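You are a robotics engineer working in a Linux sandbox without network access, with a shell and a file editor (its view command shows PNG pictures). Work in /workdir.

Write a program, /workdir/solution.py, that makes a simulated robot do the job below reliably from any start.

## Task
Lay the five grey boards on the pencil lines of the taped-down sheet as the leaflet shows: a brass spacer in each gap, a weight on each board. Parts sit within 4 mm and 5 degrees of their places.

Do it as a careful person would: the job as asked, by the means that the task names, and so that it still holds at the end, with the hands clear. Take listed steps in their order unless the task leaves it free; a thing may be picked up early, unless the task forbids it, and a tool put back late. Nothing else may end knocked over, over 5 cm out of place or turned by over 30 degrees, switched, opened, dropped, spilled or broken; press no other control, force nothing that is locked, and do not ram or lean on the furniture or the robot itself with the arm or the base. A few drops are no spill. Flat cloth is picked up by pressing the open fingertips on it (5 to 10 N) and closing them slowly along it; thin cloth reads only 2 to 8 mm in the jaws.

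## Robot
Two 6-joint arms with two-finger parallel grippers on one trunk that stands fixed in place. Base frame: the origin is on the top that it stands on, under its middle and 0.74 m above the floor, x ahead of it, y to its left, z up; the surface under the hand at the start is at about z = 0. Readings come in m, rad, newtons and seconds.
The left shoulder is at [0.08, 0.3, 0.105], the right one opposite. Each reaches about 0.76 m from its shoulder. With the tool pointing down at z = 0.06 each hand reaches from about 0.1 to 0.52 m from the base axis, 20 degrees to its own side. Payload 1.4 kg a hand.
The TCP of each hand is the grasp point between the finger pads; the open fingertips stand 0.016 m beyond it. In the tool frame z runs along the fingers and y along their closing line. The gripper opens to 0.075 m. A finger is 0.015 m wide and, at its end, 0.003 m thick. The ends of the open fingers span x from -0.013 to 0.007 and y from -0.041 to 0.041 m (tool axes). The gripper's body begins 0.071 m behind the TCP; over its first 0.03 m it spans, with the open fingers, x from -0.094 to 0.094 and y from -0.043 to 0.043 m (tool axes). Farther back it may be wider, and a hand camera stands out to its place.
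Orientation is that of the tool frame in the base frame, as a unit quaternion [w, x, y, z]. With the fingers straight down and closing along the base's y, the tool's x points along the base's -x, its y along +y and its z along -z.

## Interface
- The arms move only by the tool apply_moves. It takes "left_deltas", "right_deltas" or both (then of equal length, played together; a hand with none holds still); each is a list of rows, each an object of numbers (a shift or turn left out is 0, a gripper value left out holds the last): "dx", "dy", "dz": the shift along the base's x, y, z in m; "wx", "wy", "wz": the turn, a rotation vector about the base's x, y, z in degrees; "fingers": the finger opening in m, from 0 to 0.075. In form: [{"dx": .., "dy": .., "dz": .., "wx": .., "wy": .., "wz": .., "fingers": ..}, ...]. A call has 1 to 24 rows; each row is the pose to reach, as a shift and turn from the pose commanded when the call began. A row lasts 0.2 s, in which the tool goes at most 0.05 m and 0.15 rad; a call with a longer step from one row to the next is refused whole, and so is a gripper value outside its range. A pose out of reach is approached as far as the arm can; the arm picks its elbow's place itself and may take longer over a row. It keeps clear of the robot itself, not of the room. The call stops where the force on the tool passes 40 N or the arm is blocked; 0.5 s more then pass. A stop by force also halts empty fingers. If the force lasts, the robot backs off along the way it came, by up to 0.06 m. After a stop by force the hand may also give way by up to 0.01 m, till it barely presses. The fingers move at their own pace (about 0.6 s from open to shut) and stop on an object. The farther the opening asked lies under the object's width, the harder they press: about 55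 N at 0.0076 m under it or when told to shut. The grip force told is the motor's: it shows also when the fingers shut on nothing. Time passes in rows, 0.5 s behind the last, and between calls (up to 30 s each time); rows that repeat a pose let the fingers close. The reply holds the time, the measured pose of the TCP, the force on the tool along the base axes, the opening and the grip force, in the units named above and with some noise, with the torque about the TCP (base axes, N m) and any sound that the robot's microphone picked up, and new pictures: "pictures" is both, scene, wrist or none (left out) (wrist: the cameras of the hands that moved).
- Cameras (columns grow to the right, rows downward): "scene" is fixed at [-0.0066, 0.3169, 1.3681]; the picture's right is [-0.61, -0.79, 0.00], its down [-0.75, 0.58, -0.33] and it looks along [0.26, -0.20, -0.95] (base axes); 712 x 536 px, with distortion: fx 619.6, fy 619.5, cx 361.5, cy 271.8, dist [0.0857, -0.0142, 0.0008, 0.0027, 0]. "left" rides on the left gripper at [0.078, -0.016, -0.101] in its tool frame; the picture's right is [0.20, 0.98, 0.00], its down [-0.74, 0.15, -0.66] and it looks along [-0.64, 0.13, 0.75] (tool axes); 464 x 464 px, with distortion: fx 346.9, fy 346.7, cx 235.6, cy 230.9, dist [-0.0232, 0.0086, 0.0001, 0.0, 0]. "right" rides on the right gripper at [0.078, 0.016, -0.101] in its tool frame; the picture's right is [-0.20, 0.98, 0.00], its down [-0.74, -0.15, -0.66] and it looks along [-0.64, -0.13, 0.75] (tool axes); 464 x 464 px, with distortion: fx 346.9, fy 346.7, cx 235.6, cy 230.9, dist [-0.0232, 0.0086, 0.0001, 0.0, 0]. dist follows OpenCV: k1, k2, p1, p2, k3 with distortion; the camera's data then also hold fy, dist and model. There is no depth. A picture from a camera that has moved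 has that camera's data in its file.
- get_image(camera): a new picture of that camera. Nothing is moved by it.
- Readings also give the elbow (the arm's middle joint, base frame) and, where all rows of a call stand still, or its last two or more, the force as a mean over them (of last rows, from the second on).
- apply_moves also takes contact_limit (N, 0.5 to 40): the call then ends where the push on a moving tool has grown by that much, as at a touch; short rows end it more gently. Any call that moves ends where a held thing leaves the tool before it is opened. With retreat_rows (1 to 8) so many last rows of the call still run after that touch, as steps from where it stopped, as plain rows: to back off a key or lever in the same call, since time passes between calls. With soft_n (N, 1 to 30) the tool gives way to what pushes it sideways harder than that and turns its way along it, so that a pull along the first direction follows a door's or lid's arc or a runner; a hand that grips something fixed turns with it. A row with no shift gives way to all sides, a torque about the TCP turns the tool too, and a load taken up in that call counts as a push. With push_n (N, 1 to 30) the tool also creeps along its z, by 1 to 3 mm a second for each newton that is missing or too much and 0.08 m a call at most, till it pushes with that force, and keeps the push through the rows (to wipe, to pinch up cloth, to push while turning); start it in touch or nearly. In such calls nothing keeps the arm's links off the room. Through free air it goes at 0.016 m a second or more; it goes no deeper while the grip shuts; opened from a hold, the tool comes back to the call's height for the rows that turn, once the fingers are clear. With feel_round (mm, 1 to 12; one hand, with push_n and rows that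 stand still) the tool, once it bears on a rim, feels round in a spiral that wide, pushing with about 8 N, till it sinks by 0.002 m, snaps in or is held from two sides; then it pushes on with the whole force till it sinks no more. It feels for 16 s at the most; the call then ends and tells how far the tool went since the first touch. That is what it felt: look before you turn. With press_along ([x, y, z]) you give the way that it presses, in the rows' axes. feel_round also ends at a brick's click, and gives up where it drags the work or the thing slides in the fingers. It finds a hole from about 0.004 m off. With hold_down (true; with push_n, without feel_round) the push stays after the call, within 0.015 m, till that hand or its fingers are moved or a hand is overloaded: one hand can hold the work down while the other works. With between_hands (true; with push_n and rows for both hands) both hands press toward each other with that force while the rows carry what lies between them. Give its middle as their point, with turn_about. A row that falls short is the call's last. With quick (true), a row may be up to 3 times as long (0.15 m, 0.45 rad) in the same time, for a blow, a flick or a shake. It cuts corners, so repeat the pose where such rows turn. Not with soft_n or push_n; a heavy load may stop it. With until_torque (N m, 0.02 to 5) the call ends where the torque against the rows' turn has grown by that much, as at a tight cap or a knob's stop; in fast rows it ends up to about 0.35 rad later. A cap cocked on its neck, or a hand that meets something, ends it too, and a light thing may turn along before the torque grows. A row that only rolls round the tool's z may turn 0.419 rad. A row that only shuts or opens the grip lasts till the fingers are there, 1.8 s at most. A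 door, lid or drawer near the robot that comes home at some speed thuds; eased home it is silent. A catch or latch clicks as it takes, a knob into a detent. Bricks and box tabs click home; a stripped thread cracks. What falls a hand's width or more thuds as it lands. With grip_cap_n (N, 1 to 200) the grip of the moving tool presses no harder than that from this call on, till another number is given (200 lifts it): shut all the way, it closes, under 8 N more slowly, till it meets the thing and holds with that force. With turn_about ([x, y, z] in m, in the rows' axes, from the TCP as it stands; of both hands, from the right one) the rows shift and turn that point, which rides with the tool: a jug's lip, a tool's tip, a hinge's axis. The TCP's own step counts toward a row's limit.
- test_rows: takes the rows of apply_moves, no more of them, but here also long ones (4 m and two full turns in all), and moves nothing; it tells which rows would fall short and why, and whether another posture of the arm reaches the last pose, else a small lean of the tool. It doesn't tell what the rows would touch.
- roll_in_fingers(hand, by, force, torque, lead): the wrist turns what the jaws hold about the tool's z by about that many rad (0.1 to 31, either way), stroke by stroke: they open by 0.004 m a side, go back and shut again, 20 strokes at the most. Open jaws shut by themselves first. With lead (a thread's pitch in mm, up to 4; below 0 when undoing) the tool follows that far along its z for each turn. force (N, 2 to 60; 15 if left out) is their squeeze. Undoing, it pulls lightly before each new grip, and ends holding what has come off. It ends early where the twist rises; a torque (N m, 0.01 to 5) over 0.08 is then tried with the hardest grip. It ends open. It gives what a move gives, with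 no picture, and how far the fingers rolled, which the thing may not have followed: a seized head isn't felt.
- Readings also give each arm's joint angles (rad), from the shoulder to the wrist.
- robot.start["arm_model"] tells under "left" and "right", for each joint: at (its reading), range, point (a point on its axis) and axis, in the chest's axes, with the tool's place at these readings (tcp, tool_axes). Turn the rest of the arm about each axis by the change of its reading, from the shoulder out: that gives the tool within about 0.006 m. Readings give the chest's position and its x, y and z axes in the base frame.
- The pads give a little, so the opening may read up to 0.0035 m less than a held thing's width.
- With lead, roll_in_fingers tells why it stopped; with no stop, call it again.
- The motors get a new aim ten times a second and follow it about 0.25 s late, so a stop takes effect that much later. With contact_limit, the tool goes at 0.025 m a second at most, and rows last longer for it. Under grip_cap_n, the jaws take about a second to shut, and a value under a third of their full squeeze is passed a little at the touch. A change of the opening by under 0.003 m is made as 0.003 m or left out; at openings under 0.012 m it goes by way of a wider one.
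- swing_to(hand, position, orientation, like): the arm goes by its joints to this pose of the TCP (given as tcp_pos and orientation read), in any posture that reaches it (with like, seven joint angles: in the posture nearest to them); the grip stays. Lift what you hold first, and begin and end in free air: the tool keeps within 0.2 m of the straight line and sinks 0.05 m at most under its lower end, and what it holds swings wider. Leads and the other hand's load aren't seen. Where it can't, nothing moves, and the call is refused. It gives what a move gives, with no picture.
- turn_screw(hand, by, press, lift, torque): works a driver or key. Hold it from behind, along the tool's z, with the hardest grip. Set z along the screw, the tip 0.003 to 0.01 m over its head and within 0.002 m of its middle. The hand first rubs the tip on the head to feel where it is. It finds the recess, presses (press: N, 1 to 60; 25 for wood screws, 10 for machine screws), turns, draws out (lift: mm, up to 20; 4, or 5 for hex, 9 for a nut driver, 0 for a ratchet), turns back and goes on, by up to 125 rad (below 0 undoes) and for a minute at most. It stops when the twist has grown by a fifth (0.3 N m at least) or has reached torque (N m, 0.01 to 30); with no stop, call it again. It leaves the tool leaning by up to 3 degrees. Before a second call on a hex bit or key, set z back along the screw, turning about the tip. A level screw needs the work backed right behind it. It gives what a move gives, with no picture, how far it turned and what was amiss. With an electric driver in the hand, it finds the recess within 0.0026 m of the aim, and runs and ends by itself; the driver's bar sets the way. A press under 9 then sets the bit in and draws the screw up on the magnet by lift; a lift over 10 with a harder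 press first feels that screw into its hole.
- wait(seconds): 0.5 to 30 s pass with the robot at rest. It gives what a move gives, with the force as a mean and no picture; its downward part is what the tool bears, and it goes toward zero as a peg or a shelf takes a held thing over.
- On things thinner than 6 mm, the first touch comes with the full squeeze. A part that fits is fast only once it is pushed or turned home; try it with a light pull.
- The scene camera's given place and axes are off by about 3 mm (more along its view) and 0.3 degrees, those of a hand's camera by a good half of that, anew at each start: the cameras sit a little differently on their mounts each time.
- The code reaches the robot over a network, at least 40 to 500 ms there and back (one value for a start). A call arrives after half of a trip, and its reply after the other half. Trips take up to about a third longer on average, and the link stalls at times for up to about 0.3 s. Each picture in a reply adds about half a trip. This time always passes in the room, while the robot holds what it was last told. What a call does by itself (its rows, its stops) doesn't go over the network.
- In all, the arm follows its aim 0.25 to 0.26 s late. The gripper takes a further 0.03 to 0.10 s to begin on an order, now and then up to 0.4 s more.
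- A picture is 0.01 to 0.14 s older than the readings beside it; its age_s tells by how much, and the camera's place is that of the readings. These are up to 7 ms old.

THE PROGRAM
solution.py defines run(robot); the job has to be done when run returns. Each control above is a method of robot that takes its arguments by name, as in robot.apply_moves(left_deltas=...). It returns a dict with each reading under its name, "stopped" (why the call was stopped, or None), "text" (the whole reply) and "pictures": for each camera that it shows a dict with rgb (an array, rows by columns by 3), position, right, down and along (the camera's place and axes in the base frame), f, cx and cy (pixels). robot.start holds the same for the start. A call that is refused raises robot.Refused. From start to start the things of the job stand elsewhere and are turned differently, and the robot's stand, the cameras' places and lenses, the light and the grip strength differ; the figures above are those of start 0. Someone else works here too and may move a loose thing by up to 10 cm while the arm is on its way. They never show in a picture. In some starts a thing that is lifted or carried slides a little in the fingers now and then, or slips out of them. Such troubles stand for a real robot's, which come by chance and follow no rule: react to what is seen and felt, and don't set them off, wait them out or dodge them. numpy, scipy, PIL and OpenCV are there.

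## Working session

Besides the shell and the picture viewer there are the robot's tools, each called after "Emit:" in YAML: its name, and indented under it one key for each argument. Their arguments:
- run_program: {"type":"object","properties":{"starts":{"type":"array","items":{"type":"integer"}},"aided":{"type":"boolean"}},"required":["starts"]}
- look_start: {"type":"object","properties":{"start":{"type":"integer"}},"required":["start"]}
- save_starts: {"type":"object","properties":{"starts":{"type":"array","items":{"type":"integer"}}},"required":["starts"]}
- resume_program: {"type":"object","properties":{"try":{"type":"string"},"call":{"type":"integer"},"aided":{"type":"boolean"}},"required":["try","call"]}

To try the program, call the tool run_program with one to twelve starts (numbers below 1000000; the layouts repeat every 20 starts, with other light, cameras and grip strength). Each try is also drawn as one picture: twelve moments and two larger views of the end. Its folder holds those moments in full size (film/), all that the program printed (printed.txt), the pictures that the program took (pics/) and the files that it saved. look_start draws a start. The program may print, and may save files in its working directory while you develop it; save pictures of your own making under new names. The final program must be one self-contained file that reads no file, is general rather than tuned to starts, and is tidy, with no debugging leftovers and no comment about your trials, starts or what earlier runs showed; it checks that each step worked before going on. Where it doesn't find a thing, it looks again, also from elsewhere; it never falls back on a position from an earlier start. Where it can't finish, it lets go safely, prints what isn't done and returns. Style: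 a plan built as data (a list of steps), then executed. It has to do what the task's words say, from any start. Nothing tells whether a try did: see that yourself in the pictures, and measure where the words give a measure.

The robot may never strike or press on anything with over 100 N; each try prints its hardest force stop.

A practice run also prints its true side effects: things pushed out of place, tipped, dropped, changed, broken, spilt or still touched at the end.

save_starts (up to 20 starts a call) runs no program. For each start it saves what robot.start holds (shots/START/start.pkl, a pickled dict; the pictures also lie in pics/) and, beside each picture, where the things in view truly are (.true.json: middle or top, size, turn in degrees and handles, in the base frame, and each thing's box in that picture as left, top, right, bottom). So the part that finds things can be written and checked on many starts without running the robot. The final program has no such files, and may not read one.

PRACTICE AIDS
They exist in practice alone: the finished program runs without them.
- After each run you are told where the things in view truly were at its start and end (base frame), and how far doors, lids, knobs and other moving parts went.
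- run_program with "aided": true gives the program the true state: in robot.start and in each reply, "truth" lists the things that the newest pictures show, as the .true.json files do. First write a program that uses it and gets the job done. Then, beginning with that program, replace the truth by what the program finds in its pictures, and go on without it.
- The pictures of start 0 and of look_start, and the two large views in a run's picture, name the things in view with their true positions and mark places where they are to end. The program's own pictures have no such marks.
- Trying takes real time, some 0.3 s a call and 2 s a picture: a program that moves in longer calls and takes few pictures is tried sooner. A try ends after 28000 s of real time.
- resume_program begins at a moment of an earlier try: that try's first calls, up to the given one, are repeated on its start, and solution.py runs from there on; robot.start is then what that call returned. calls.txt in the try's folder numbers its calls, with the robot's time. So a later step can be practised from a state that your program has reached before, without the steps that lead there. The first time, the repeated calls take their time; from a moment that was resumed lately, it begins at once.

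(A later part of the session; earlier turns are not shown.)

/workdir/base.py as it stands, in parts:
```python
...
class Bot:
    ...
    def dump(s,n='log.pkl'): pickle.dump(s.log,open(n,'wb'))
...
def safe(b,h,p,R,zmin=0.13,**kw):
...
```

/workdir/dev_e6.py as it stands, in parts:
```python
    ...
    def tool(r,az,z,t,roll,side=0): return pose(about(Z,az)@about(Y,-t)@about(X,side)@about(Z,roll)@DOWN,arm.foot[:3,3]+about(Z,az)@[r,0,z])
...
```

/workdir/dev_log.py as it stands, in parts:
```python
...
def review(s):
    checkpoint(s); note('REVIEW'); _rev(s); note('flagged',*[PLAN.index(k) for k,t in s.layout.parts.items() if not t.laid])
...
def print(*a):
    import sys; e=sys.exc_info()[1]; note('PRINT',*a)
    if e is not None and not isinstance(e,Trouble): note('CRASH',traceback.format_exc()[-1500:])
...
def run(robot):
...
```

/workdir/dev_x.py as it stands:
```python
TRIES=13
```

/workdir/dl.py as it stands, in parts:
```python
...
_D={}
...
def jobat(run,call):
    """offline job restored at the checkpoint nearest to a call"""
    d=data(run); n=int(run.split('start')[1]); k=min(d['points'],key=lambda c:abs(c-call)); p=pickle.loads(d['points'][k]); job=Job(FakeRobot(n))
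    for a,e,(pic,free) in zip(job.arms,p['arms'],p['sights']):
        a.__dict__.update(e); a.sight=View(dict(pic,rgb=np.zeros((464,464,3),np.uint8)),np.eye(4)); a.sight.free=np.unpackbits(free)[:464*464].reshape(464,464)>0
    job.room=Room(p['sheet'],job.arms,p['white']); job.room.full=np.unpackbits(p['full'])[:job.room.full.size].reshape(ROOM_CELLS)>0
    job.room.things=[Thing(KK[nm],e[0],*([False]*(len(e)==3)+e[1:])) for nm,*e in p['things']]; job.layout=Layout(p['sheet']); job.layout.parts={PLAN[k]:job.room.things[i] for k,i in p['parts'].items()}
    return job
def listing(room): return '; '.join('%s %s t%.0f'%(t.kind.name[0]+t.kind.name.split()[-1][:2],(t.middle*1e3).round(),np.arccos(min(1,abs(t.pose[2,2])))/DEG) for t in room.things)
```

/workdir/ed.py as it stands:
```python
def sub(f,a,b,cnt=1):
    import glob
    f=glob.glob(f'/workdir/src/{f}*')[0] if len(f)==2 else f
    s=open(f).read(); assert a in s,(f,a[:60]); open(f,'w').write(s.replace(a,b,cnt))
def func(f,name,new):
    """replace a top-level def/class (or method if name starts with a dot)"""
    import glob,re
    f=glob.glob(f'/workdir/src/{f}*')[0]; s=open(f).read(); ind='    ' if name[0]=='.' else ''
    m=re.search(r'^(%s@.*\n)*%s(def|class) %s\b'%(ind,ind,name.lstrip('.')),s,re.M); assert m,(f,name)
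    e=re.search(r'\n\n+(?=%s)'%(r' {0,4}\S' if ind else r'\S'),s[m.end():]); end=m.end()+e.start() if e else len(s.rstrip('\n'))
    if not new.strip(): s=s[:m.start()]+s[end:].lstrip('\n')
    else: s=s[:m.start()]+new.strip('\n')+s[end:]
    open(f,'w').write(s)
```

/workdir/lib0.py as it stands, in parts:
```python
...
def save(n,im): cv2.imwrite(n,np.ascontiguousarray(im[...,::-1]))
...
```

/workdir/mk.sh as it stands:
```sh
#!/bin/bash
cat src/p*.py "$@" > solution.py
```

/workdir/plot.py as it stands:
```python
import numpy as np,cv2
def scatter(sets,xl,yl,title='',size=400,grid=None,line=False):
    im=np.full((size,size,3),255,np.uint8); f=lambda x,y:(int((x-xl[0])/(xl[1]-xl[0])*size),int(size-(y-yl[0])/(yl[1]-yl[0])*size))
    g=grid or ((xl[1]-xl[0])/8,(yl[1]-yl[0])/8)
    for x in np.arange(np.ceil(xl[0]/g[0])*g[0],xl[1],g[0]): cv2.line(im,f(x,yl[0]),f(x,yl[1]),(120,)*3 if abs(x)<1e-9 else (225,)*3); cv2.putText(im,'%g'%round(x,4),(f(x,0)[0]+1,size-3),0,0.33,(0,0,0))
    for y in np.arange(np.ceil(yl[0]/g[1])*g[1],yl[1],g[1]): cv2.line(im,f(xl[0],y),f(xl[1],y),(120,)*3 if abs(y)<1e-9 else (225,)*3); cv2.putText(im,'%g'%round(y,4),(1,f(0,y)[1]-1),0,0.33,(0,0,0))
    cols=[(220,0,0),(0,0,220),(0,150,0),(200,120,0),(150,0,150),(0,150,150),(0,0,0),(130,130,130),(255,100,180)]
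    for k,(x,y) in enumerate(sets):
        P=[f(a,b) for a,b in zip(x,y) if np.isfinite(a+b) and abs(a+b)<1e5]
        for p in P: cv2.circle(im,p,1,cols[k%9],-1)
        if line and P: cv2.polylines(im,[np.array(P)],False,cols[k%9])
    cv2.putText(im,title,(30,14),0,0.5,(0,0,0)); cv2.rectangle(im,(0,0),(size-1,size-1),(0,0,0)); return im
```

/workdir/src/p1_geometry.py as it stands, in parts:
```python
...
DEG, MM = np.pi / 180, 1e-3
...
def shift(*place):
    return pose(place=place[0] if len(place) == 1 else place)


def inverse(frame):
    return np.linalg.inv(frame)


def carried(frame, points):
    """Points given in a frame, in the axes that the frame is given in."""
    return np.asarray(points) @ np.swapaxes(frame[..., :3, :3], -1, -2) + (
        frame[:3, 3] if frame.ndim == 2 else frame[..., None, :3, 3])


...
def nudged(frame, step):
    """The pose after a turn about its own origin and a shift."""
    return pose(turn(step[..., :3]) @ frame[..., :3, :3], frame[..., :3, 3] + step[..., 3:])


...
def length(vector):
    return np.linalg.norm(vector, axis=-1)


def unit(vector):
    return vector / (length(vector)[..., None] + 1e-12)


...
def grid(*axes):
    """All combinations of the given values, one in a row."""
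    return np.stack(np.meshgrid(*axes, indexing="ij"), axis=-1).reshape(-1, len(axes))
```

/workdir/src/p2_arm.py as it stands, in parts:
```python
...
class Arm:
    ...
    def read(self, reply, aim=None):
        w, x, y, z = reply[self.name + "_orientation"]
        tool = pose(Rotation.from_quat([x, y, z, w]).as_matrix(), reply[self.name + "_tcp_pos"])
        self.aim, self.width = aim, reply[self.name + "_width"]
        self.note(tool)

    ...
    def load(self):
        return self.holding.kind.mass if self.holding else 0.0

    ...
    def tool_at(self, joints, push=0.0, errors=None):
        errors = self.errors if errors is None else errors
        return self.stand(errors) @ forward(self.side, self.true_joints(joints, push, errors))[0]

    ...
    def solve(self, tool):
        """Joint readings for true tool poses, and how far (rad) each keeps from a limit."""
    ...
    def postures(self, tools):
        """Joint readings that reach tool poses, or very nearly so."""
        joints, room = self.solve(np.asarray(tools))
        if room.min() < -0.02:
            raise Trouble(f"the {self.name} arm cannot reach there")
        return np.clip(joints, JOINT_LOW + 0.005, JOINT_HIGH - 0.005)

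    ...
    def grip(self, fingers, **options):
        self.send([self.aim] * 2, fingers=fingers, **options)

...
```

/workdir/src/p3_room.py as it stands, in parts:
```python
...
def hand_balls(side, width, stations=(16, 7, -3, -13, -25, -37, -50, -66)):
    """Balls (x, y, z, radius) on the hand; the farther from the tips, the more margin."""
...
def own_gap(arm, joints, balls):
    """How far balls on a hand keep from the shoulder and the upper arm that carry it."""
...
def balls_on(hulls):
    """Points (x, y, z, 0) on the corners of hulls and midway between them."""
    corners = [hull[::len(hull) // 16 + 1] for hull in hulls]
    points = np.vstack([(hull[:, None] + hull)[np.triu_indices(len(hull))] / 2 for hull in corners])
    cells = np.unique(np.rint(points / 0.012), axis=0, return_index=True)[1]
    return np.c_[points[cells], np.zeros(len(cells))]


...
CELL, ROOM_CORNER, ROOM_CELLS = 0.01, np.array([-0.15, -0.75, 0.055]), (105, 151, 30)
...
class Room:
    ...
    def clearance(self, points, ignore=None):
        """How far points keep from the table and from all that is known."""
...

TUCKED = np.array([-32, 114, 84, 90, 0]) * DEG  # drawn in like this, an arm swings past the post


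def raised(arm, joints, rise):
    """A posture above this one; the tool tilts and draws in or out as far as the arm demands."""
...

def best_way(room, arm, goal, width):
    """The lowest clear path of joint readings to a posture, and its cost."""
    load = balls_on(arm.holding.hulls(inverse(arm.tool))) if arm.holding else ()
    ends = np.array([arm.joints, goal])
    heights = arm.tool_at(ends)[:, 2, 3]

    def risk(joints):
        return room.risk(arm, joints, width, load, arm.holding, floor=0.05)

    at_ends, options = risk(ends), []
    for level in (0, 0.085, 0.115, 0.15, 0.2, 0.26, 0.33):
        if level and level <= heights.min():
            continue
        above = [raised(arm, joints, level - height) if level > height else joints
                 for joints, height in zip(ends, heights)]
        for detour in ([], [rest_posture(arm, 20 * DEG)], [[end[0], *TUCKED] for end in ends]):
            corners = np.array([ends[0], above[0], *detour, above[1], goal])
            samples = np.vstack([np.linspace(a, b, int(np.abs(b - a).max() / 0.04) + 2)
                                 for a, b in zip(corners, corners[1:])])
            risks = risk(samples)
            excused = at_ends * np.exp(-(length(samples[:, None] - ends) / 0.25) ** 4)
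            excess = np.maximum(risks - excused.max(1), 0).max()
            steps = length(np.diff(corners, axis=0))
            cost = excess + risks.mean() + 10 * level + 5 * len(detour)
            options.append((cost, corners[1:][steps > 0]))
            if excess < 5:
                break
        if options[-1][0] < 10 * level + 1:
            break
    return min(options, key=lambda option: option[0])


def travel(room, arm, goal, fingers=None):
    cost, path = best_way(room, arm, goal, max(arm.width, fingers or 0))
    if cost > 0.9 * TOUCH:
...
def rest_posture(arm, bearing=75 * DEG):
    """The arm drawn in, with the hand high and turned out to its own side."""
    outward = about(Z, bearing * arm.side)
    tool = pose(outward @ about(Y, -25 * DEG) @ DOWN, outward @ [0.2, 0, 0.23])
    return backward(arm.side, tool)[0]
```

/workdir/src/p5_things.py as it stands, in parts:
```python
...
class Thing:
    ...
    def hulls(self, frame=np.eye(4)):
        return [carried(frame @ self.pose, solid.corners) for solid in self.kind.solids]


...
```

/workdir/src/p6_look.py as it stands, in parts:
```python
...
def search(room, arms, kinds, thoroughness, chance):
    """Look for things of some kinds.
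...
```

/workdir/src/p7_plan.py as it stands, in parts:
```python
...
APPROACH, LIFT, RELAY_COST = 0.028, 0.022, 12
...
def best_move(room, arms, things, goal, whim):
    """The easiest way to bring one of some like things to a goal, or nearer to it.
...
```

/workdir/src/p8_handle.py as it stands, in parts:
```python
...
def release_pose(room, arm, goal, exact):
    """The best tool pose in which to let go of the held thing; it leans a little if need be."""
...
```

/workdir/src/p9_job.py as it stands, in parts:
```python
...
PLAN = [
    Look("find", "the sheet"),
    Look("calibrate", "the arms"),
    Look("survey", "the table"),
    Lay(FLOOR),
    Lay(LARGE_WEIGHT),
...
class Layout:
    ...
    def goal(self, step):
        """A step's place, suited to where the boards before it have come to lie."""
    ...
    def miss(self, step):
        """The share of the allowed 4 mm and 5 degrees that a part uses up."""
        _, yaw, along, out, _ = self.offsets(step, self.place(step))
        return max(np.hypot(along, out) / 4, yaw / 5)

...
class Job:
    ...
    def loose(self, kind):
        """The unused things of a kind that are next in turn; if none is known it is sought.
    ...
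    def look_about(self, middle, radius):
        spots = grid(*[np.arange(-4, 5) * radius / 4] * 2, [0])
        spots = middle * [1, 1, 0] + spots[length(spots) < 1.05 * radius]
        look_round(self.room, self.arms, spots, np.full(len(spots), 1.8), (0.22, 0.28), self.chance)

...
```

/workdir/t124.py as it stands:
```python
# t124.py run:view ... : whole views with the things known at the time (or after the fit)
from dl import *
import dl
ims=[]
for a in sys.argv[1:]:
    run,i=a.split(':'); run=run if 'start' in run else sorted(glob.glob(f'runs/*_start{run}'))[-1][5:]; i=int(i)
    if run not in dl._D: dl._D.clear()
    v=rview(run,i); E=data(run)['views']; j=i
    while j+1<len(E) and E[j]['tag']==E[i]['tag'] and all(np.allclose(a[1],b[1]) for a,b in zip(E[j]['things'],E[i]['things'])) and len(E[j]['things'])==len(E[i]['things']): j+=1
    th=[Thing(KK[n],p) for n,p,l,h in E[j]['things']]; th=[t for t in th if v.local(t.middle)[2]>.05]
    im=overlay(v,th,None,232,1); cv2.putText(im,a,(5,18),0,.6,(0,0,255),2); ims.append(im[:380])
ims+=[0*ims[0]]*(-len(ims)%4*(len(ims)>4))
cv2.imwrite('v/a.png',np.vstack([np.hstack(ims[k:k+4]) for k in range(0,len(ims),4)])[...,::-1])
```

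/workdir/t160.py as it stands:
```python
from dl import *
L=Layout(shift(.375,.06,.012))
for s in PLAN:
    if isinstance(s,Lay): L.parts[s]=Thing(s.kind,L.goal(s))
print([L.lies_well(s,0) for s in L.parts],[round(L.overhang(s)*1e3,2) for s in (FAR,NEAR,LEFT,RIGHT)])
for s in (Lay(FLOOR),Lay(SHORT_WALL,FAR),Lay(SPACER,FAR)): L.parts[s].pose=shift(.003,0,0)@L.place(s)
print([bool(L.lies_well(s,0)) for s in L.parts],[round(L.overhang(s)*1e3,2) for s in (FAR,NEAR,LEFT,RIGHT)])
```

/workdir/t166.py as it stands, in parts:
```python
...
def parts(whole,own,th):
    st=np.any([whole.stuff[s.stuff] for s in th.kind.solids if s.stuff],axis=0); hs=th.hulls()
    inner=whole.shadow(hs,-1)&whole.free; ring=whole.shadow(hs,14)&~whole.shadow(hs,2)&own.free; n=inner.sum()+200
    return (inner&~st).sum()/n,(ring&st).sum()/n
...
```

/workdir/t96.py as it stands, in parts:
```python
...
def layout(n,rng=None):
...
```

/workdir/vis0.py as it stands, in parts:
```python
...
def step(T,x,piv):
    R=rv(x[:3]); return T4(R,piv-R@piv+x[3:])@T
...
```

```bash
cd /workdir && python t124.py 047_start255:175 047_start255:320 047_start255:322 047_start255:179; grep -n "^ *59[6-9]\|^ *600" runs/047_start255/calls.txt | cut -c1-250; python - <<'EOF'
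from dl import *
job=jobat('047_start255',654); print(listing(job.room)); print(job.room.sheet[:3,3])
EOF
```

```text
596:596 1479.4 s apply_moves
597:597 1481.6 s apply_moves
598:598 1484.1 s apply_moves
599:599 1487.0 s apply_moves
600:600 1489.8 s apply_moves
swe [477.  59.  27.] t0; swe [378. -32.  27.] t1; swe [377. 147.  27.] t0; ssp [376.  -1.  18.] t2; ssp [446.  56.  18.] t5; ssp [378. 117.  19.] t1; ssp [308.  58.  18.] t1; lwa [376. -30.  13.] t0; lwa [376. 144.  13.] t2; swa [280.  57.  13.] t1; fbo [377.  57.  13.] t0; lwe [377.  58.  27.] t0; swa [475.  59.  13.] t0; swe [744. -45.  14.] t90
[0.38 0.06 0.01]
```

View /workdir/v/a.png

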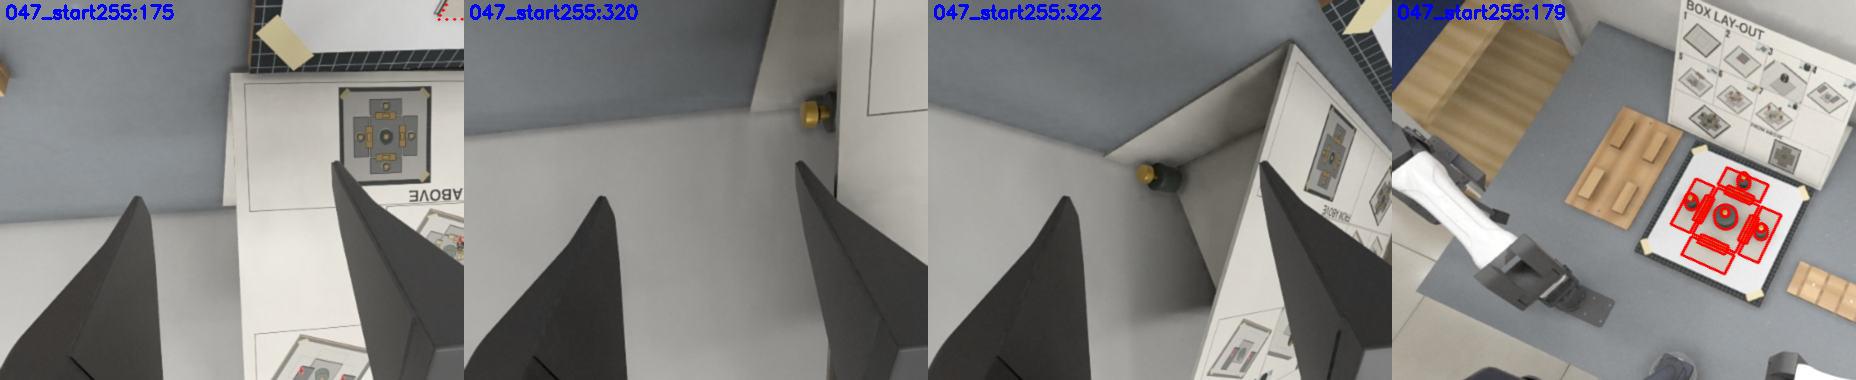

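View /workdir/runs/047_start255/film/11_2484s.png

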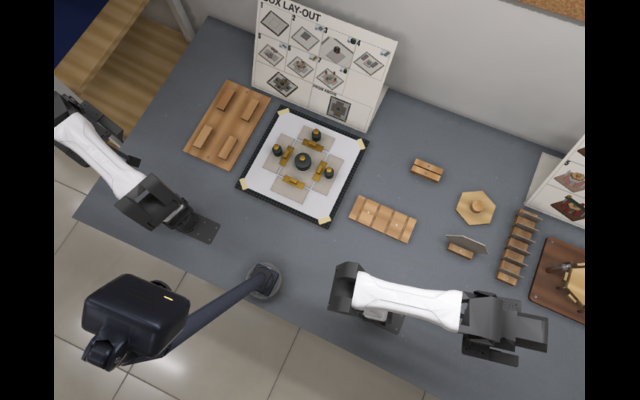

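```bash
cd /workdir && cat > t177.py <<'EOF'
import glob,re
from collections import Counter
C=Counter();N=Counter(); out=[]
for f in sorted(glob.glob('runs/0[3-9]*/events.txt')):
    L=open(f).read().split('\n')
    if not any('calibrated' in l for l in L): continue
    ok=any('All steps are done' in l for l in L); N['runs']+=1
    for l in L:
        m=re.search(r'MOVE (.*?) \[',l)
        if m: k=m[1]
        if 'picked, width' in l: N[k]+=1; pc=int(l.split()[0])
        if 'STOP' in l and 'left the tool' in l: C[k]+=1; out.append((k,f[5:8],f[14:17],int(l.split()[0])-pc,'thud' in l,ok))
print(N); print(C)
for k in C: print(k,[o[2]+('T' if o[4] else '')+('' if o[5] else '!')+':%d'%o[3] for o in out if o[0]==k])
EOF
python t177.py; cat src/p2_arm.py | sed -n 95,281p
```

```text
Counter({'spacer': 286, 'small weight': 218, 'long wall': 159, 'short wall': 147, 'floor board': 69, 'large weight': 69, 'runs': 68})
Counter({'small weight': 12, 'spacer': 11, 'short wall': 9, 'long wall': 8, 'large weight': 2})
short wall ['215!:23', '262:1', '262:2', '220:1', '239:3', '212T:1', '252:1', '255T!:1', '263:1']
long wall ['260:1', '260:1', '227T!:1', '213!:1', '230T:1', '252T:1', '267:1', '267:2']
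spacer ['207:1', '229:1', '241:1', '258T:1', '223:36', '223:24', '230:20', '230:49', '247:1', '269:1', '269:1']
small weight ['229:1', '209:1', '212T:1', '247:46', '242:1', '242:37', '242:1', '245:22', '245T:1', '252:1', '255T!:1', '267:22']
large weight ['232!:1', '255!:92']

class Arm:
    """One arm. It takes and gives true poses, and makes up for the friction in its joints."""

    def __init__(self, robot, name):
        self.robot, self.name = robot, name
        self.side = 1 if name == "left" else -1
        self.foot = shift(0.06, 0.3 * self.side, 0)
        self.errors, self.sightings = USUAL_ERRORS.copy(), []
        self.doubt = np.diag(ERROR_SPREAD.ravel() ** 2)
        self.trim = np.zeros(6)
        self.holding = self.held = None  # a thing, and its pose in the tool frame
        self.white = self.sight = None  # the paper's colour in its pictures, and their free field
        self.read(robot.start)
        self.nominal_mount = (inverse(self.foot @ forward(self.side, self.joints)[0])
                              @ camera_pose(robot.start["pictures"][name]))

    def read(self, reply, aim=None):
        w, x, y, z = reply[self.name + "_orientation"]
        tool = pose(Rotation.from_quat([x, y, z, w]).as_matrix(), reply[self.name + "_tcp_pos"])
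        self.aim, self.width = aim, reply[self.name + "_width"]
        self.note(tool)

    def note(self, reading):
        """Take in the tool's pose as the motors tell it."""
        self.joints = backward(self.side, inverse(self.foot) @ reading)[0]
        self.aim = self.joints if self.aim is None else self.aim
        self.tool = self.tool_at(self.joints, self.aim - self.joints)
        if self.holding:
            self.holding.pose = self.tool @ self.held

    @property
    def load(self):
        return self.holding.kind.mass if self.holding else 0.0

    # From readings to true poses and back.

    def true_joints(self, joints, push, errors):
        """Where the joints truly stand at some readings; `push` is how far their aims lead."""
        offset, flex, play, lag, stand = errors[:5]

        def slackened(joints, load):
            torques = gravity_torques(self.side, joints, load)
            return joints + offset + flex * torques + play * np.tanh(torques / 0.05)

        lean = pose(turn(stand[:3]))
        back = forward(self.side, HOME)[0] - lean @ forward(self.side, slackened(HOME, 0))[0]
        return bent(self.side, slackened(joints, self.load) + lag * np.tanh(push / 1e-3),
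                    shift(back[:3, 3]) @ lean)

    def stand(self, errors):
        return shift(errors[4, 3:]) @ self.foot

    def tool_at(self, joints, push=0.0, errors=None):
        errors = self.errors if errors is None else errors
        return self.stand(errors) @ forward(self.side, self.true_joints(joints, push, errors))[0]

    def mount(self, errors=None):
        """The camera's pose in the tool frame."""
        return nudged(self.nominal_mount, (self.errors if errors is None else errors)[5])

    def solve(self, tool):
        """Joint readings for true tool poses, and how far (rad) each keeps from a limit."""
        def leeway(joints):
            return np.minimum(joints - JOINT_LOW, JOINT_HIGH - joints).min(-1)

        true, stretch = backward(self.side, inverse(self.stand(self.errors)) @ tool)
        joints = true - self.errors[0]
        near = (stretch > 0) & (leeway(joints) > -0.2)
        for _ in range(4 * near.any()):
            joints[near] += true[near] - self.true_joints(joints[near], 0.0, self.errors)
        return joints, np.minimum(leeway(joints), 8 * stretch)

    def camera_at(self, joints, push, errors):
        return self.tool_at(joints, push, errors) @ self.mount(errors)

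    def calibrate(self, camera):
        """Take in that the camera is now seen to have this true pose."""
        self.sightings.append((self.joints, self.aim - self.joints, camera))
        joints, pushes, cameras = (np.array(column) for column in zip(*self.sightings))
        ahead = shift(0, 0, 0.15)

        def misfit(scaled):
            errors = USUAL_ERRORS + scaled.reshape(-1, 6) * ERROR_SPREAD
            reckoned = self.camera_at(joints, pushes, errors)
            return (difference(reckoned @ ahead, cameras @ ahead) / SIGHTING_NOISE).ravel()

        scaled = ((self.errors - USUAL_ERRORS) / ERROR_SPREAD).ravel()
        ones = np.eye(scaled.size)
        for _ in range(3):
            now = misfit(scaled)
            slopes = np.array([misfit(scaled + 1e-3 * one) - now for one in ones]).T / 1e-3
            weights = 1 / (1 + (now / 3) ** 2) if len(joints) > 5 else np.ones(now.size)
            certainty = slopes.T * weights @ slopes + ones
            scaled = scaled - np.linalg.solve(certainty, slopes.T * weights @ now + scaled)
        self.errors = USUAL_ERRORS + scaled.reshape(-1, 6) * ERROR_SPREAD
        self.doubt = np.linalg.inv(certainty) * np.outer(ERROR_SPREAD, ERROR_SPREAD)
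        self.tool = self.tool_at(self.joints, self.aim - self.joints)

    # Moving.

    def send(self, aims, fingers=None, step=0.04, **options):
        """Command the joints through these aims, in rows that are short enough."""
        rows, last = [], self.aim
        for aim in aims:
            for count in itertools.count(1):
                part = np.linspace(last, aim, count + 1)
                tools = forward(self.side, part)[0]
                steps = difference(tools[1:], tools[:-1])
                if length(steps[:, 3:]).max() < step and length(steps[:, :3]).max() < 0.14:
                    break
            rows += list(part[1:])
            last = aim
        for first in range(0, len(rows), 24):
            part = np.array(rows[first:first + 24])
            steps = difference(forward(self.side, part)[0], forward(self.side, self.aim)[0])
            names = ("wx", "wy", "wz", "dx", "dy", "dz")
            deltas = [dict(zip(names, (row / ([DEG] * 3 + [1] * 3)).tolist())) for row in steps]
            if fingers is not None:
                deltas = [dict(row, fingers=float(fingers)) for row in deltas]
            try:
                reply = self.robot.apply_moves(**{self.name + "_deltas": deltas}, **options)
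            except self.robot.Refused as refusal:
                raise Trouble(f"a move of the {self.name} arm was refused ({refusal})") from None
            stopped = reply["stopped"] or ("out of reach" in reply["text"] and "out of reach")
            self.read(reply, None if stopped else part[-1])
            if stopped:
                raise Trouble(f"the {self.name} arm stopped short ({stopped})")

    def sag(self, joints):
        """How far the joints' aims have to lead to bear the load."""
        empty, laden = (gravity_torques(self.side, joints, load) for load in (0, self.load))
        return (empty - laden) / STIFFNESS + self.trim

    def follow(self, path, **options):
        """Pass through joint readings; each joint's aim leads by its friction."""
        path = np.array(path)
        leads = STICTION / 2 * np.tanh(np.diff(path, axis=0, prepend=[self.joints]) / 2e-3)
        self.send(path + leads + self.sag(path), **options)

    def postures(self, tools):
        """Joint readings that reach tool poses, or very nearly so."""
        joints, room = self.solve(np.asarray(tools))
        if room.min() < -0.02:
            raise Trouble(f"the {self.name} arm cannot reach there")
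        return np.clip(joints, JOINT_LOW + 0.005, JOINT_HIGH - 0.005)

    def glide(self, tool, step=0.012, **options):
        """Move the tool in a straight line."""
        self.follow(self.postures(line(self.tool, tool, step)), **options)

    def ease(self, tools, shake=1.8, rest=8, **options):
        """Move through poses while a fading shake keeps the joints from sticking."""
        path = self.postures([*tools, *[tools[-1]] * rest])
        rows = np.arange(len(path))
        sizes = np.interp(rows - len(path), [-rest - 2, -2, -1], [shake, 0.5, 0])
        shakes = np.outer(sizes * (-1) ** rows, STICTION * [1, 1, 1, -1, 1, 1])
        self.send(path + shakes + self.sag(path), **options)

    def settle(self, tool, within=1.5 * MM, **options):
        """Come to rest at a pose in free air, and learn what the aims need for that."""
        for _ in range(4):
            self.ease(line(self.tool, tool, 0.008), **options)
            miss = length(difference(tool, self.tool)[3:])
            if miss < 0.012:
                lack = self.postures(tool) - self.joints
                self.trim = np.clip(self.trim + 0.6 * lack, -0.03, 0.03)
            if miss < within:
                break
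        if miss > within + 4 * MM:
            self.trim = np.zeros(6)
            raise Trouble(f"the {self.name} hand is held up by something")

    def grip(self, fingers, **options):
        self.send([self.aim] * 2, fingers=fingers, **options)

    def relax(self):
        """Stop pressing on whatever the tool touches."""
        self.send([self.joints + self.trim])

    def find_aim(self):
        """After a mishap the aim is in doubt: it is where the arm comes to rest in free air."""
        self.trim = np.zeros(6)
        self.ease([self.tool_at(self.aim)])
        self.aim = self.joints
```

```bash
cd /workdir && cat > t178.py <<'EOF'
from dl import *
import dl,gzip,re,multiprocessing as mp
def one(run):
    dl._D[run]=pickle.load(gzip.open(f'runs/{run}/small.gz')); out=[]
    L=open(f'runs/{run}/events.txt').read().split('\n')
    for a,b in zip(L,L[1:]):
        if 'ADVANCE' in a and 'MOVE' in b and 'floor' not in a:
            call=int(a.split()[0]); job=jobat(run,call); step=next(s for s in PLAN if str(s)[4:]==a.split('ADVANCE ')[1]); room=job.room
            if step in job.layout.parts: continue
            try:
                m=best_move(room,job.arms,job.loose(step.kind),job.layout.goal(step),lambda a,g:0); arm=m.arm
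                arm.holding=m.thing; arm.held=inverse(m.tool)@m.thing.pose; arm.width=m.grip.width; arm.tool=shift(0,0,LIFT)@m.tool; arm.joints=arm.postures(arm.tool); m.thing.pose=arm.tool@arm.held
                g=raised(arm,arm.postures(release_pose(room,arm,m.goal,m.final)),.035); cost,path=best_way(room,arm,g,arm.width)
            except Exception as e: continue
            c=np.vstack([arm.joints,path]); S=np.vstack([np.linspace(p,q,int(abs(q-p).max()/.02)+2) for p,q in zip(c,c[1:])]); T=arm.tool_at(S)
            pts=carried(T,np.vstack(m.thing.hulls(inverse(arm.tool)))); h=pts[...,2].min(1)
            out.append('%s%s %d/%d'%(step.kind.name[0]+step.kind.name.split()[-1][:2],arm.name[0].upper(),h.mean()*1e3,h.max()*1e3))
    return run[-3:]+' '+' '.join(out)
with mp.Pool(2) as p: print('\n'.join(p.map(one,[f'047_start{n}' for n in sys.argv[1:]],1)))
EOF
time OMP_NUM_THREADS=1 python t178.py 254 255 256 259 263 266 267 269
```

```text
254 lweL 88/104 lwaL 216/299 lwaL 109/136 swaL 113/137 swaL 71/76 sspL 56/59 sspR 73/87 sspR 142/182 sspR 159/208 sspR 147/170 sweL 83/105 sweL 162/218 sweR 64/73 sweR 64/68
255 lweR 74/86 lweR 73/86 lwaL 131/196 lwaL 140/187 swaL 145/181 swaL 162/236 swaL 205/304 swaL 205/304 swaL 71/74 sspL 78/89 sspR 63/72 sspR 94/126 sspR 146/172 sweL 83/102 sweR 74/89 sweR 81/103 sweR 160/212
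256 lweR 95/119 lwaL 136/210 lwaL 141/178 swaL 171/224 swaL 71/73 sspR 69/80 sspL 79/97 sspR 75/90
259 lweL 89/112 lwaL 220/300 lwaL 123/151 swaL 147/178 swaL 75/84 sspL 57/60 sspL 110/126 sspL 86/104 sspL 98/115 sweL 116/158 sweL 129/171 sweR 91/109 sweR 64/71
263 lweR 114/153 lwaL 133/206 lwaL 142/186 swaL 178/233 swaL 70/74 swaL 85/102 sspL 54/59 sspL 80/94 sspR 90/119 sspR 146/201 sweL 90/103 sweL 100/119 sweR 69/80 sweR 88/108
266 lweR 112/169 lweR 152/200 lwaL 135/206 lwaL 167/227 swaL 199/267 swaL 135/178 sspR 65/73 sspR 228/303 sspR 120/136 sspR 175/217 sweL 85/107 sweL 139/192 sweR 96/119 sweR 119/174 sweR 112/174
267 lweL 132/170 lwaL 148/186 lwaL 98/118 swaL 133/180 swaL 75/82 sspL 56/59 sspL 119/135 sspR 182/229 sspL 59/61 sweL 85/103 sweL 100/121 sweL 99/120 sweR 70/82 sweR 81/102
269 lweR 91/113 lwaL 144/187 lwaL 112/136 swaL 118/141 swaL 70/73 sspR 105/123 sspR 226/295 sspR 99/130 sspR 145/210 sweL 61/67 sweL 94/118 sweR 85/102 sweR 145/182
real	1m48.728s
user	3m11.185s
sys	0m1.443s
```

```bash
cd /workdir && cat src/p1_geometry.py | sed -n 1,117p | grep -n "^def \|^[A-Z]" ; python - <<'EOF'
from ed import *
func('p3','raised','''def shifted(arm, joints, rise, tilt, back):
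    """Postures, with their leeway, in which the tool is raised, tilted out and drawn back."""
    tool = arm.tool_at(joints)
    out = unit((tool[:3, 3] - arm.foot[:3, 3]) * [1, 1, 0])
    steps = np.hstack([np.outer(tilt, np.cross(out, Z)), np.outer(rise, Z) - np.outer(back, out)])
    return arm.solve(nudged(tool, steps))


def raised(arm, joints, rise):
    """A posture above this one; the tool tilts and draws in or out as far as the arm demands."""
    tilt, back = grid(np.arange(0, 61, 6) * DEG, np.arange(-4, 8) * 0.02).T
    postures, slack = shifted(arm, joints, rise, tilt, back)
    cramp = np.maximum(0.02 - own_gap(arm, postures, hand_balls(arm.side, arm.width)), 0)
    costs = tilt + 8 * np.abs(back) + 40 * cramp + 100 * (slack < 0.05)
    return postures[costs.argmin()] if slack.max() > 0.05 else joints


def stations(corners, step):
    """Postures along a path, so far apart at the most."""
    return np.vstack([np.linspace(a, b, int(np.abs(b - a).max() / step) + 2)
                      for a, b in zip(corners, corners[1:])])


def lowered(arm, corners, risk):
    """A path near this one on which the tool keeps as low as is safe."""
    totals, paths = np.zeros(1), corners[None, :1]
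    level, tilt, back = grid((0.065, 0.08, 0.095, 0.11, 0.13, 0.16), np.arange(-3, 3) * 12 * DEG,
                             np.arange(-3, 5) * 0.03).T
    for joints in stations(corners, 0.15)[1:-1]:
        postures, slack = shifted(arm, joints, level - arm.tool_at(joints)[2, 3], tilt, back)
        postures = np.vstack([joints, postures[slack > 0.05]])
        costs = totals + 30 * length(postures[:, None] - paths[:, -1]) ** 2
        totals = costs.min(1) + risk(postures) + 30 * arm.tool_at(postures)[:, 2, 3]
        paths = np.hstack([paths[costs.argmin(1)], postures[:, None]])
    totals += 30 * length(corners[-1] - paths[:, -1]) ** 2
    return np.vstack([paths[totals.argmin()], corners[-1]])
''')
func('p3','best_way','''def best_way(room, arm, goal, width):
    """The lowest clear path of joint readings to a posture, and its cost."""
    load = balls_on(arm.holding.hulls(inverse(arm.tool))) if arm.holding else ()
    ends = np.array([arm.joints, goal])
    heights = arm.tool_at(ends)[:, 2, 3]

    def risk(joints):
        return room.risk(arm, joints, width, load, arm.holding, floor=0.05)

    def rate(corners):
        """A path's greatest risk beyond what its ends bring with them, and its mean risk."""
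        samples = stations(corners, 0.04)
        risks, excused = risk(samples), np.exp(-(length(samples[:, None] - ends) / 0.25) ** 4)
        return np.maximum(risks - (excused * risks[[0, -1]]).max(1), 0).max(), risks.mean()

    options = []
    for level in (0, 0.085, 0.115, 0.15, 0.2, 0.26, 0.33):
        if level and level <= heights.min():
            continue
        above = [raised(arm, joints, level - height) if level > height else joints
                 for joints, height in zip(ends, heights)]
        for detour in ([], [rest_posture(arm, 20 * DEG)], [[end[0], *TUCKED] for end in ends]):
            corners = np.array([ends[0], above[0], *detour, above[1], goal])
            excess, mean = rate(corners)
            options.append((excess + mean + 10 * level + 5 * len(detour), corners))
            if excess < 5:
                break
        if options[-1][0] < 10 * level + 1:
            break
    cost, corners = min(options, key=lambda option: option[0])
    if arm.holding and sum(rate(low := lowered(arm, corners, risk))) < cost + 2:
        corners = low
    return cost, corners[1:][length(np.diff(corners, axis=0)) > 0]
''')
s=open('t178.py').read()
s=s.replace("out.append('%s%s %d/%d'%(step.kind.name[0]+step.kind.name.split()[-1][:2],arm.name[0].upper(),h.mean()*1e3,h.max()*1e3))","out.append('%s%s %d/%d n%d c%d'%(step.kind.name[0]+step.kind.name.split()[-1][:2],arm.name[0].upper(),h.mean()*1e3,h.max()*1e3,len(path),cost)); CASES.append((run,call,job.arms.index(arm),room.things.index(m.thing),arm.held,arm.width,arm.tool,arm.joints,g))")
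s=s.replace("out=[]","out=[]; CASES=[]").replace("return run[-3:]+' '+' '.join(out)","return run[-3:]+' '+' '.join(out),CASES")
s=s.replace("with mp.Pool(2) as p: print('\\n'.join(p.map(one,[f'047_start{n}' for n in sys.argv[1:]],1)))","with mp.Pool(2) as p: R=p.map(one,[f'047_start{n}' for n in sys.argv[1:]],1)\nprint('\\n'.join(r[0] for r in R)); pickle.dump([c for r in R for c in r[1]],open('carry.pkl','wb'))")
s=s.replace("except Exception as e: continue","except Trouble as e: continue")
open('t178.py','w').write(s)
EOF
time OMP_NUM_THREADS=1 python t178.py 254 255 256 259 263 266 267 269
```

```text
3:The arms are first calibrated on the pencil lines, the table is surveyed with the hand
5:All lengths are in metres and all poses are 4 x 4 matrices in the table's frame.
20:X, Y, Z = np.eye(3)
21:DEG, MM = np.pi / 180, 1e-3
22:DOWN = np.diag([-1.0, 1.0, -1.0])
37:MISHAPS = (Trouble, ValueError, IndexError, cv2.error)  # odd pictures can upset the reckoning
42:def turn(vector):
48:def about(axis, angle):
52:def pose(rotation=np.eye(3), place=(0, 0, 0)):
59:def shift(*place):
63:def inverse(frame):
67:def carried(frame, points):
73:def difference(to, start):
81:def nudged(frame, step):
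86:def line(start, end, step):
93:def turned(frame, pivot, rotation):
98:def length(vector):
102:def unit(vector):
106:def from_segment(points, start, end):
113:def grid(*axes):
254 lweL 59/62 n11 c3 lwaL 64/81 n19 c3 lwaL 61/67 n10 c2 swaL 61/67 n11 c2 swaL 65/67 n10 c1 sspL 52/54 n7 c1 sspR 73/87 n3 c3 sspR 142/182 n3 c3 sspR 159/208 n4 c6 sspR 54/68 n17 c2 sweL 58/62 n9 c3 sweL 62/82 n12 c3 sweR 57/62 n8 c3 sweR 60/68 n11 c2
255 lweR 59/62 n13 c2 lweR 59/62 n13 c2 lwaL 58/67 n19 c5 lwaL 62/66 n14 c2 swaL 61/66 n13 c2 swaL 58/74 n13 c3 swaL 58/77 n16 c4 swaL 58/77 n16 c4 swaL 66/67 n11 c1 sspL 50/54 n12 c2 sspR 55/69 n11 c3 sspR 51/54 n9 c2 sspR 53/83 n16 c2 sweL 58/62 n9 c3 sweR 61/82 n13 c2 sweR 58/62 n8 c3 sweR 59/62 n17 c3
256 lweR 59/62 n13 c2 lwaL 64/66 n16 c5 lwaL 66/73 n12 c2 swaL 59/65 n14 c3 swaL 66/67 n14 c1 sspR 50/54 n13 c2 sspL 52/55 n13 c1 sspR 53/55 n16 c1
259 lweL 59/62 n11 c3 lwaL 63/81 n18 c5 lwaL 61/66 n14 c1 swaL 60/66 n12 c4 swaL 64/67 n9 c1 sspL 52/54 n8 c1 sspL 110/126 n3 c2 sspL 52/55 n11 c2 sspL 54/68 n14 c1 sweL 60/63 n15 c4 sweL 60/63 n16 c3 sweR 59/63 n13 c2 sweR 59/67 n12 c2
263 lweR 60/83 n12 c3 lwaL 60/66 n16 c6 lwaL 64/78 n13 c2 swaL 178/233 n3 c3 swaL 65/66 n11 c1 swaL 62/66 n8 c2 sspL 50/54 n8 c2 sspL 53/67 n10 c2 sspR 54/69 n16 c2 sspR 146/201 n2 c6 sweL 59/62 n12 c2 sweL 60/63 n10 c2 sweR 59/62 n10 c2 sweR 59/63 n10 c2
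266 lweR 57/64 n22 c7 lweR 60/63 n25 c7 lwaL 63/91 n19 c7 lwaL 66/81 n14 c5 swaL 199/267 n3 c3 swaL 56/76 n28 c2 sspR 50/54 n13 c2 sspR 53/69 n21 c3 sspR 53/55 n20 c2 sspR 56/82 n39 c25 sweL 58/62 n9 c3 sweL 60/63 n19 c10 sweR 60/63 n12 c2 sweR 60/63 n22 c6 sweR 60/64 n23 c6
267 lweL 59/78 n15 c2 lwaL 63/66 n17 c5 lwaL 64/67 n11 c1 swaL 56/65 n18 c3 swaL 66/67 n12 c1 sspL 52/54 n10 c2 sspL 53/64 n24 c2 sspR 182/229 n3 c3 sspL 52/55 n17 c2 sweL 58/62 n9 c3 sweL 59/63 n11 c2 sweL 59/63 n11 c2 sweR 58/63 n10 c2 sweR 59/63 n13 c2
269 lweR 59/62 n12 c2 lwaL 64/77 n15 c5 lwaL 61/66 n11 c2 swaL 60/66 n12 c2 swaL 66/67 n11 c1 sspR 55/79 n20 c2 sspR 52/69 n12 c4 sspR 51/54 n14 c2 sspR 59/85 n24 c7 sweL 59/62 n9 c3 sweL 60/63 n14 c3 sweR 59/62 n10 c3 sweR 57/61 n19 c3
real	3m22.647s
user	5m49.397s
sys	0m1.389s
```

```bash
cd /workdir && python - <<'EOF'
from ed import *
func('p3','lowered','''def lowered(room, arm, corners, width, load):
    """A path near this one on which the load is carried low, so that a fall would be short."""
    def height(joints):
        return carried(arm.tool_at(joints), load[:, :3])[..., 2].min(-1) - CARRY_HEIGHT

    first, last = (raised(arm, end, max(-height(end), 0)) for end in corners[[0, -1]])
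    totals, paths = np.zeros(1), np.array([[corners[0], first]])
    rise, tilt, back = grid((0, 0.012, 0.03, 0.06), np.arange(-3, 3) * 12 * DEG,
                            np.arange(-3, 5) * 0.03).T
    for joints in stations(corners, 0.15)[1:-1]:
        postures, slack = shifted(arm, joints, rise - height(joints), tilt, back)
        postures = np.vstack([joints, postures[slack > 0.05]])
        risks = room.risk(arm, postures, width, load, arm.holding, 0.03, CARRY_HEIGHT - 0.004)
        costs = totals + length(postures[:, None] - paths[:, -1]) ** 2
        totals = costs.min(1) + height(postures) + risks / 30
        paths = np.hstack([paths[costs.argmin(1)], postures[:, None]])
    best = (totals + length(last - paths[:, -1]) ** 2).argmin()
    return np.vstack([paths[best], last, corners[-1]])
''')
sub('p3','''    if arm.holding and sum(rate(low := lowered(arm, corners, risk))) < cost + 2:
''','''    if arm.holding and sum(rate(low := lowered(room, arm, corners, width, load))) < cost + 2:
''')
sub('p3','''an arm swings past the post
''','''an arm swings past the post
CARRY_HEIGHT = 0.072
''')
EOF
cat > t179.py <<'EOF'
from dl import *
import dl,gzip,multiprocessing as mp
C=pickle.load(open('carry.pkl','rb'))
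def one(c):
    run,call,ai,ti,held,width,tool,joints,g=c
    if run not in dl._D: dl._D[run]=pickle.load(gzip.open(f'runs/{run}/small.gz'))
    job=jobat(run,call); room=job.room; arm=job.arms[ai]; th=arm.holding=room.things[ti]; arm.held,arm.width,arm.tool,arm.joints=held,width,tool,joints; th.pose=tool@held
    out=[]
    for f in (lambda r,a,c,w,l:c, LOW):
        dl.lowered=f; t=time.time(); cost,path=best_way(room,arm,g,width); t=time.time()-t
        S=stations(np.vstack([joints,path]),.02); T=arm.tool_at(S)
        dense=np.vstack([carried(held,s.corners if s.round else grid(*[np.linspace(a,b,9) for a,b in zip(s.corners.min(0),s.corners.max(0))][:2],[s.bottom,s.bottom+s.size[2]])) for s in th.kind.solids])
        hb=hand_balls(arm.side,width); pts=carried(T,dense); h=pts[...,2].min(1); mid=(length((T[:,:2,3]-T[0,:2,3]))>.03)&(length((T[:,:2,3]-T[-1,:2,3]))>.03)
        if not mid.any(): mid[:]=True
        gap=room.clearance(pts[mid],th).min(); hg=(room.clearance(carried(T[mid],hb[:,:3]),th)-hb[:,3]).min()
        P=np.hstack([pts,carried(T,hb[:,:3])])[mid]; r=np.r_[np.zeros(len(dense)),hb[:,3]]
        un=-(ndimage.map_coordinates(room.depth,np.moveaxis((P-ROOM_CORNER)/CELL,-1,0),order=1,mode='nearest')+r).max()
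        tilt=np.arccos(np.clip(abs((T@held)[:,2,2]),0,1)).max()/DEG
        out.append((h.mean()*1e3,h.max()*1e3,gap*1e3,hg*1e3,un*1e3,own_gap(arm,S[mid],hb).min()*1e3,tilt,len(path),t))
    return out
LOW=dl.lowered
with mp.Pool(2) as p: R=np.array(p.map(one,C,4))
for j,n in enumerate('hmean hmax loadgap handgap unseen own tilt n time'.split()): print('%8s'%n,*[np.percentile(R[:,k,j],[0,5,25,50,75,95,100]).round(0 if j<8 else 1) for k in(0,1)])
np.save('carryR.npy',R)
EOF
time OMP_NUM_THREADS=1 python t179.py
```

```text
   hmean [ 54.  62.  79. 100. 143. 203. 228.] [ 64.  66.  68.  70.  70.  77. 182.]
    hmax [ 60.  68.  94. 125. 186. 286. 304.] [ 70.  71.  72.  72.  84. 102. 229.]
 loadgap [  8.  17.  35.  74. 112. 167. 220.] [ 13.  14.  19.  28.  47.  58. 123.]
 handgap [ 10.  28.  48.  95. 126. 174. 222.] [ 12.  19.  36.  53.  67.  87. 158.]
  unseen [ -3.   6.  12.  27.  49.  75. 140.] [ -4.   3.  12.  27.  46.  71. 135.]
     own [ 37.  72.  96. 127. 158. 204. 231.] [ 33.  58.  95. 132. 173. 212. 231.]
    tilt [ 0.  0.  1.  6. 18. 36. 60.] [ 0.  0.  1.  6. 13. 32. 48.]
       n [2. 2. 3. 3. 3. 3. 4.] [ 3. 10. 13. 15. 18. 24. 40.]
    time [0.1 0.1 0.3 0.4 0.5 0.6 0.8] [0.6 0.7 0.9 1.1 1.5 2.1 2.7]
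real	1m40.375s
user	3m10.995s
sys	0m1.506s
```

```bash
cd /workdir && python - <<'EOF'
from ed import *
func('p9','.review','''    def review(self):
        """Look over all that is laid; what has moved, or has little to spare, is measured anew."""
        self.look_about(self.room.sheet[:3, 3], 0.11)
        for step, thing in self.layout.parts.items():
            if self.layout.miss(step) > 0.58:
                thing.laid = thing.measured = False
''')
EOF
./mk.sh dev_log.py dev_x.py; python -c "import solution"; awk 'length>100' src/*.py; OMP_NUM_THREADS=1 python t160.py | tail -3; cat t96.py | head -30; grep -n "def review" -A9 src/p9_job.py; df -h /workdir | tail -1
```

```text
[np.True_, np.True_, np.True_, np.True_, np.True_, np.True_, np.True_, np.True_, np.True_, np.True_, np.True_, np.True_, np.True_, np.True_] [np.float64(0.0), np.float64(0.0), np.float64(0.0), np.float64(0.0)]
[False, True, True, True, True, True, True, True, True, True, True, True, True, True] [np.float64(3.0), np.float64(-3.0), np.float64(0.0), np.float64(0.0)]
# offline planning over true layouts (optionally with things shifted at random)
from dl import *
wh=lambda a,g:np.zeros(len(g))
def layout(n,rng=None):
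    job=Job(FakeRobot(n)); sheet=shift(*SHEETS[n%20],SHEET_HEIGHT); room=job.room=Room(sheet,job.arms); job.layout=Layout(sheet)
    ref=jobat('026_start149',691) if not hasattr(layout,'ref') else layout.ref; layout.ref=ref
    for a,b in zip(job.arms,ref.arms):
        a.sight=b.sight; a.joints=a.aim=rest_posture(a)
        if rng: a.errors=USUAL_ERRORS+ERROR_SPREAD*np.clip(rng.normal(size=ERROR_SPREAD.shape),-1.7,1.7)*[[1],[0],[0],[0],[.5],[1]]
        a.tool=a.tool_at(a.joints)
    for t in alltruth(n):
        if t['name'] not in KN: continue
        k=KN[t['name']]; R=about(Z,(t['yaw']+90)*DEG)
        if k is FLOOR: R=R@about(X,90*DEG)
        th=Thing(k,pose(R)); th.pose[:3,3]+=t['centre']-bbmid(th); room.things.append(th)
    c=ROOM_CORNER+CELL*grid(*map(np.arange,ROOM_CELLS))-sheet[:3,3]*[1,1,0]
    full=(c[:,0]>.262+(c[:,2]-.133)*.45)&(abs(c[:,1]-.03)<.21)&(c[:,2]<.28)|(abs(c[:,0]+.045)<.012)&(abs(c[:,1]+.535)<.065)&(c[:,2]<.12)|(c[:,1]<-.65)&(c[:,2]<.1)
    room.full=full.reshape(ROOM_CELLS)
    for th in room.things if rng else ():
        for _ in range(10*(th.kind.stuff!='card')):
            P=shift(about(Z,rng.uniform(0,7))@X*rng.uniform(.02,.1))@th.pose@pose(about(Z,rng.uniform(0,7))); P[2,3]=0; pts=balls_on(Thing(th.kind,P).hulls())[:,:3]*[1,1,0]+.01*Z
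            if room.clearance(pts,th).min()>.006 and room.intrusion(pts+.05*Z,.02)==0: th.pose=P; break
    return job
def plan(job):
    s=''
    for step in [x for x in PLAN if isinstance(x,Lay)]:
        goal=job.layout.goal(step); s+=' '+step.kind.name[0]+step.kind.name.split()[-1][:2]
        for _ in range(4):
            things=[t for t in job.room.things if t.kind is step.kind and not t.laid]; things=[t for t in things if job.room.ground(t.middle)] or things
            if not things: s+='-'; th=Thing(step.kind,goal); job.room.things.append(th); break
303:    def review(self):
304-        """Look over all that is laid; what has moved, or has little to spare, is measured anew."""
305-        self.look_about(self.room.sheet[:3, 3], 0.11)
306-        for step, thing in self.layout.parts.items():
307-            if self.layout.miss(step) > 0.58:
308-                thing.laid = thing.measured = False
309-
310-    # When something goes wrong.
311-
312-    def empty_hands(self):
/dev/vda        252G   14G   68G  17% /
```

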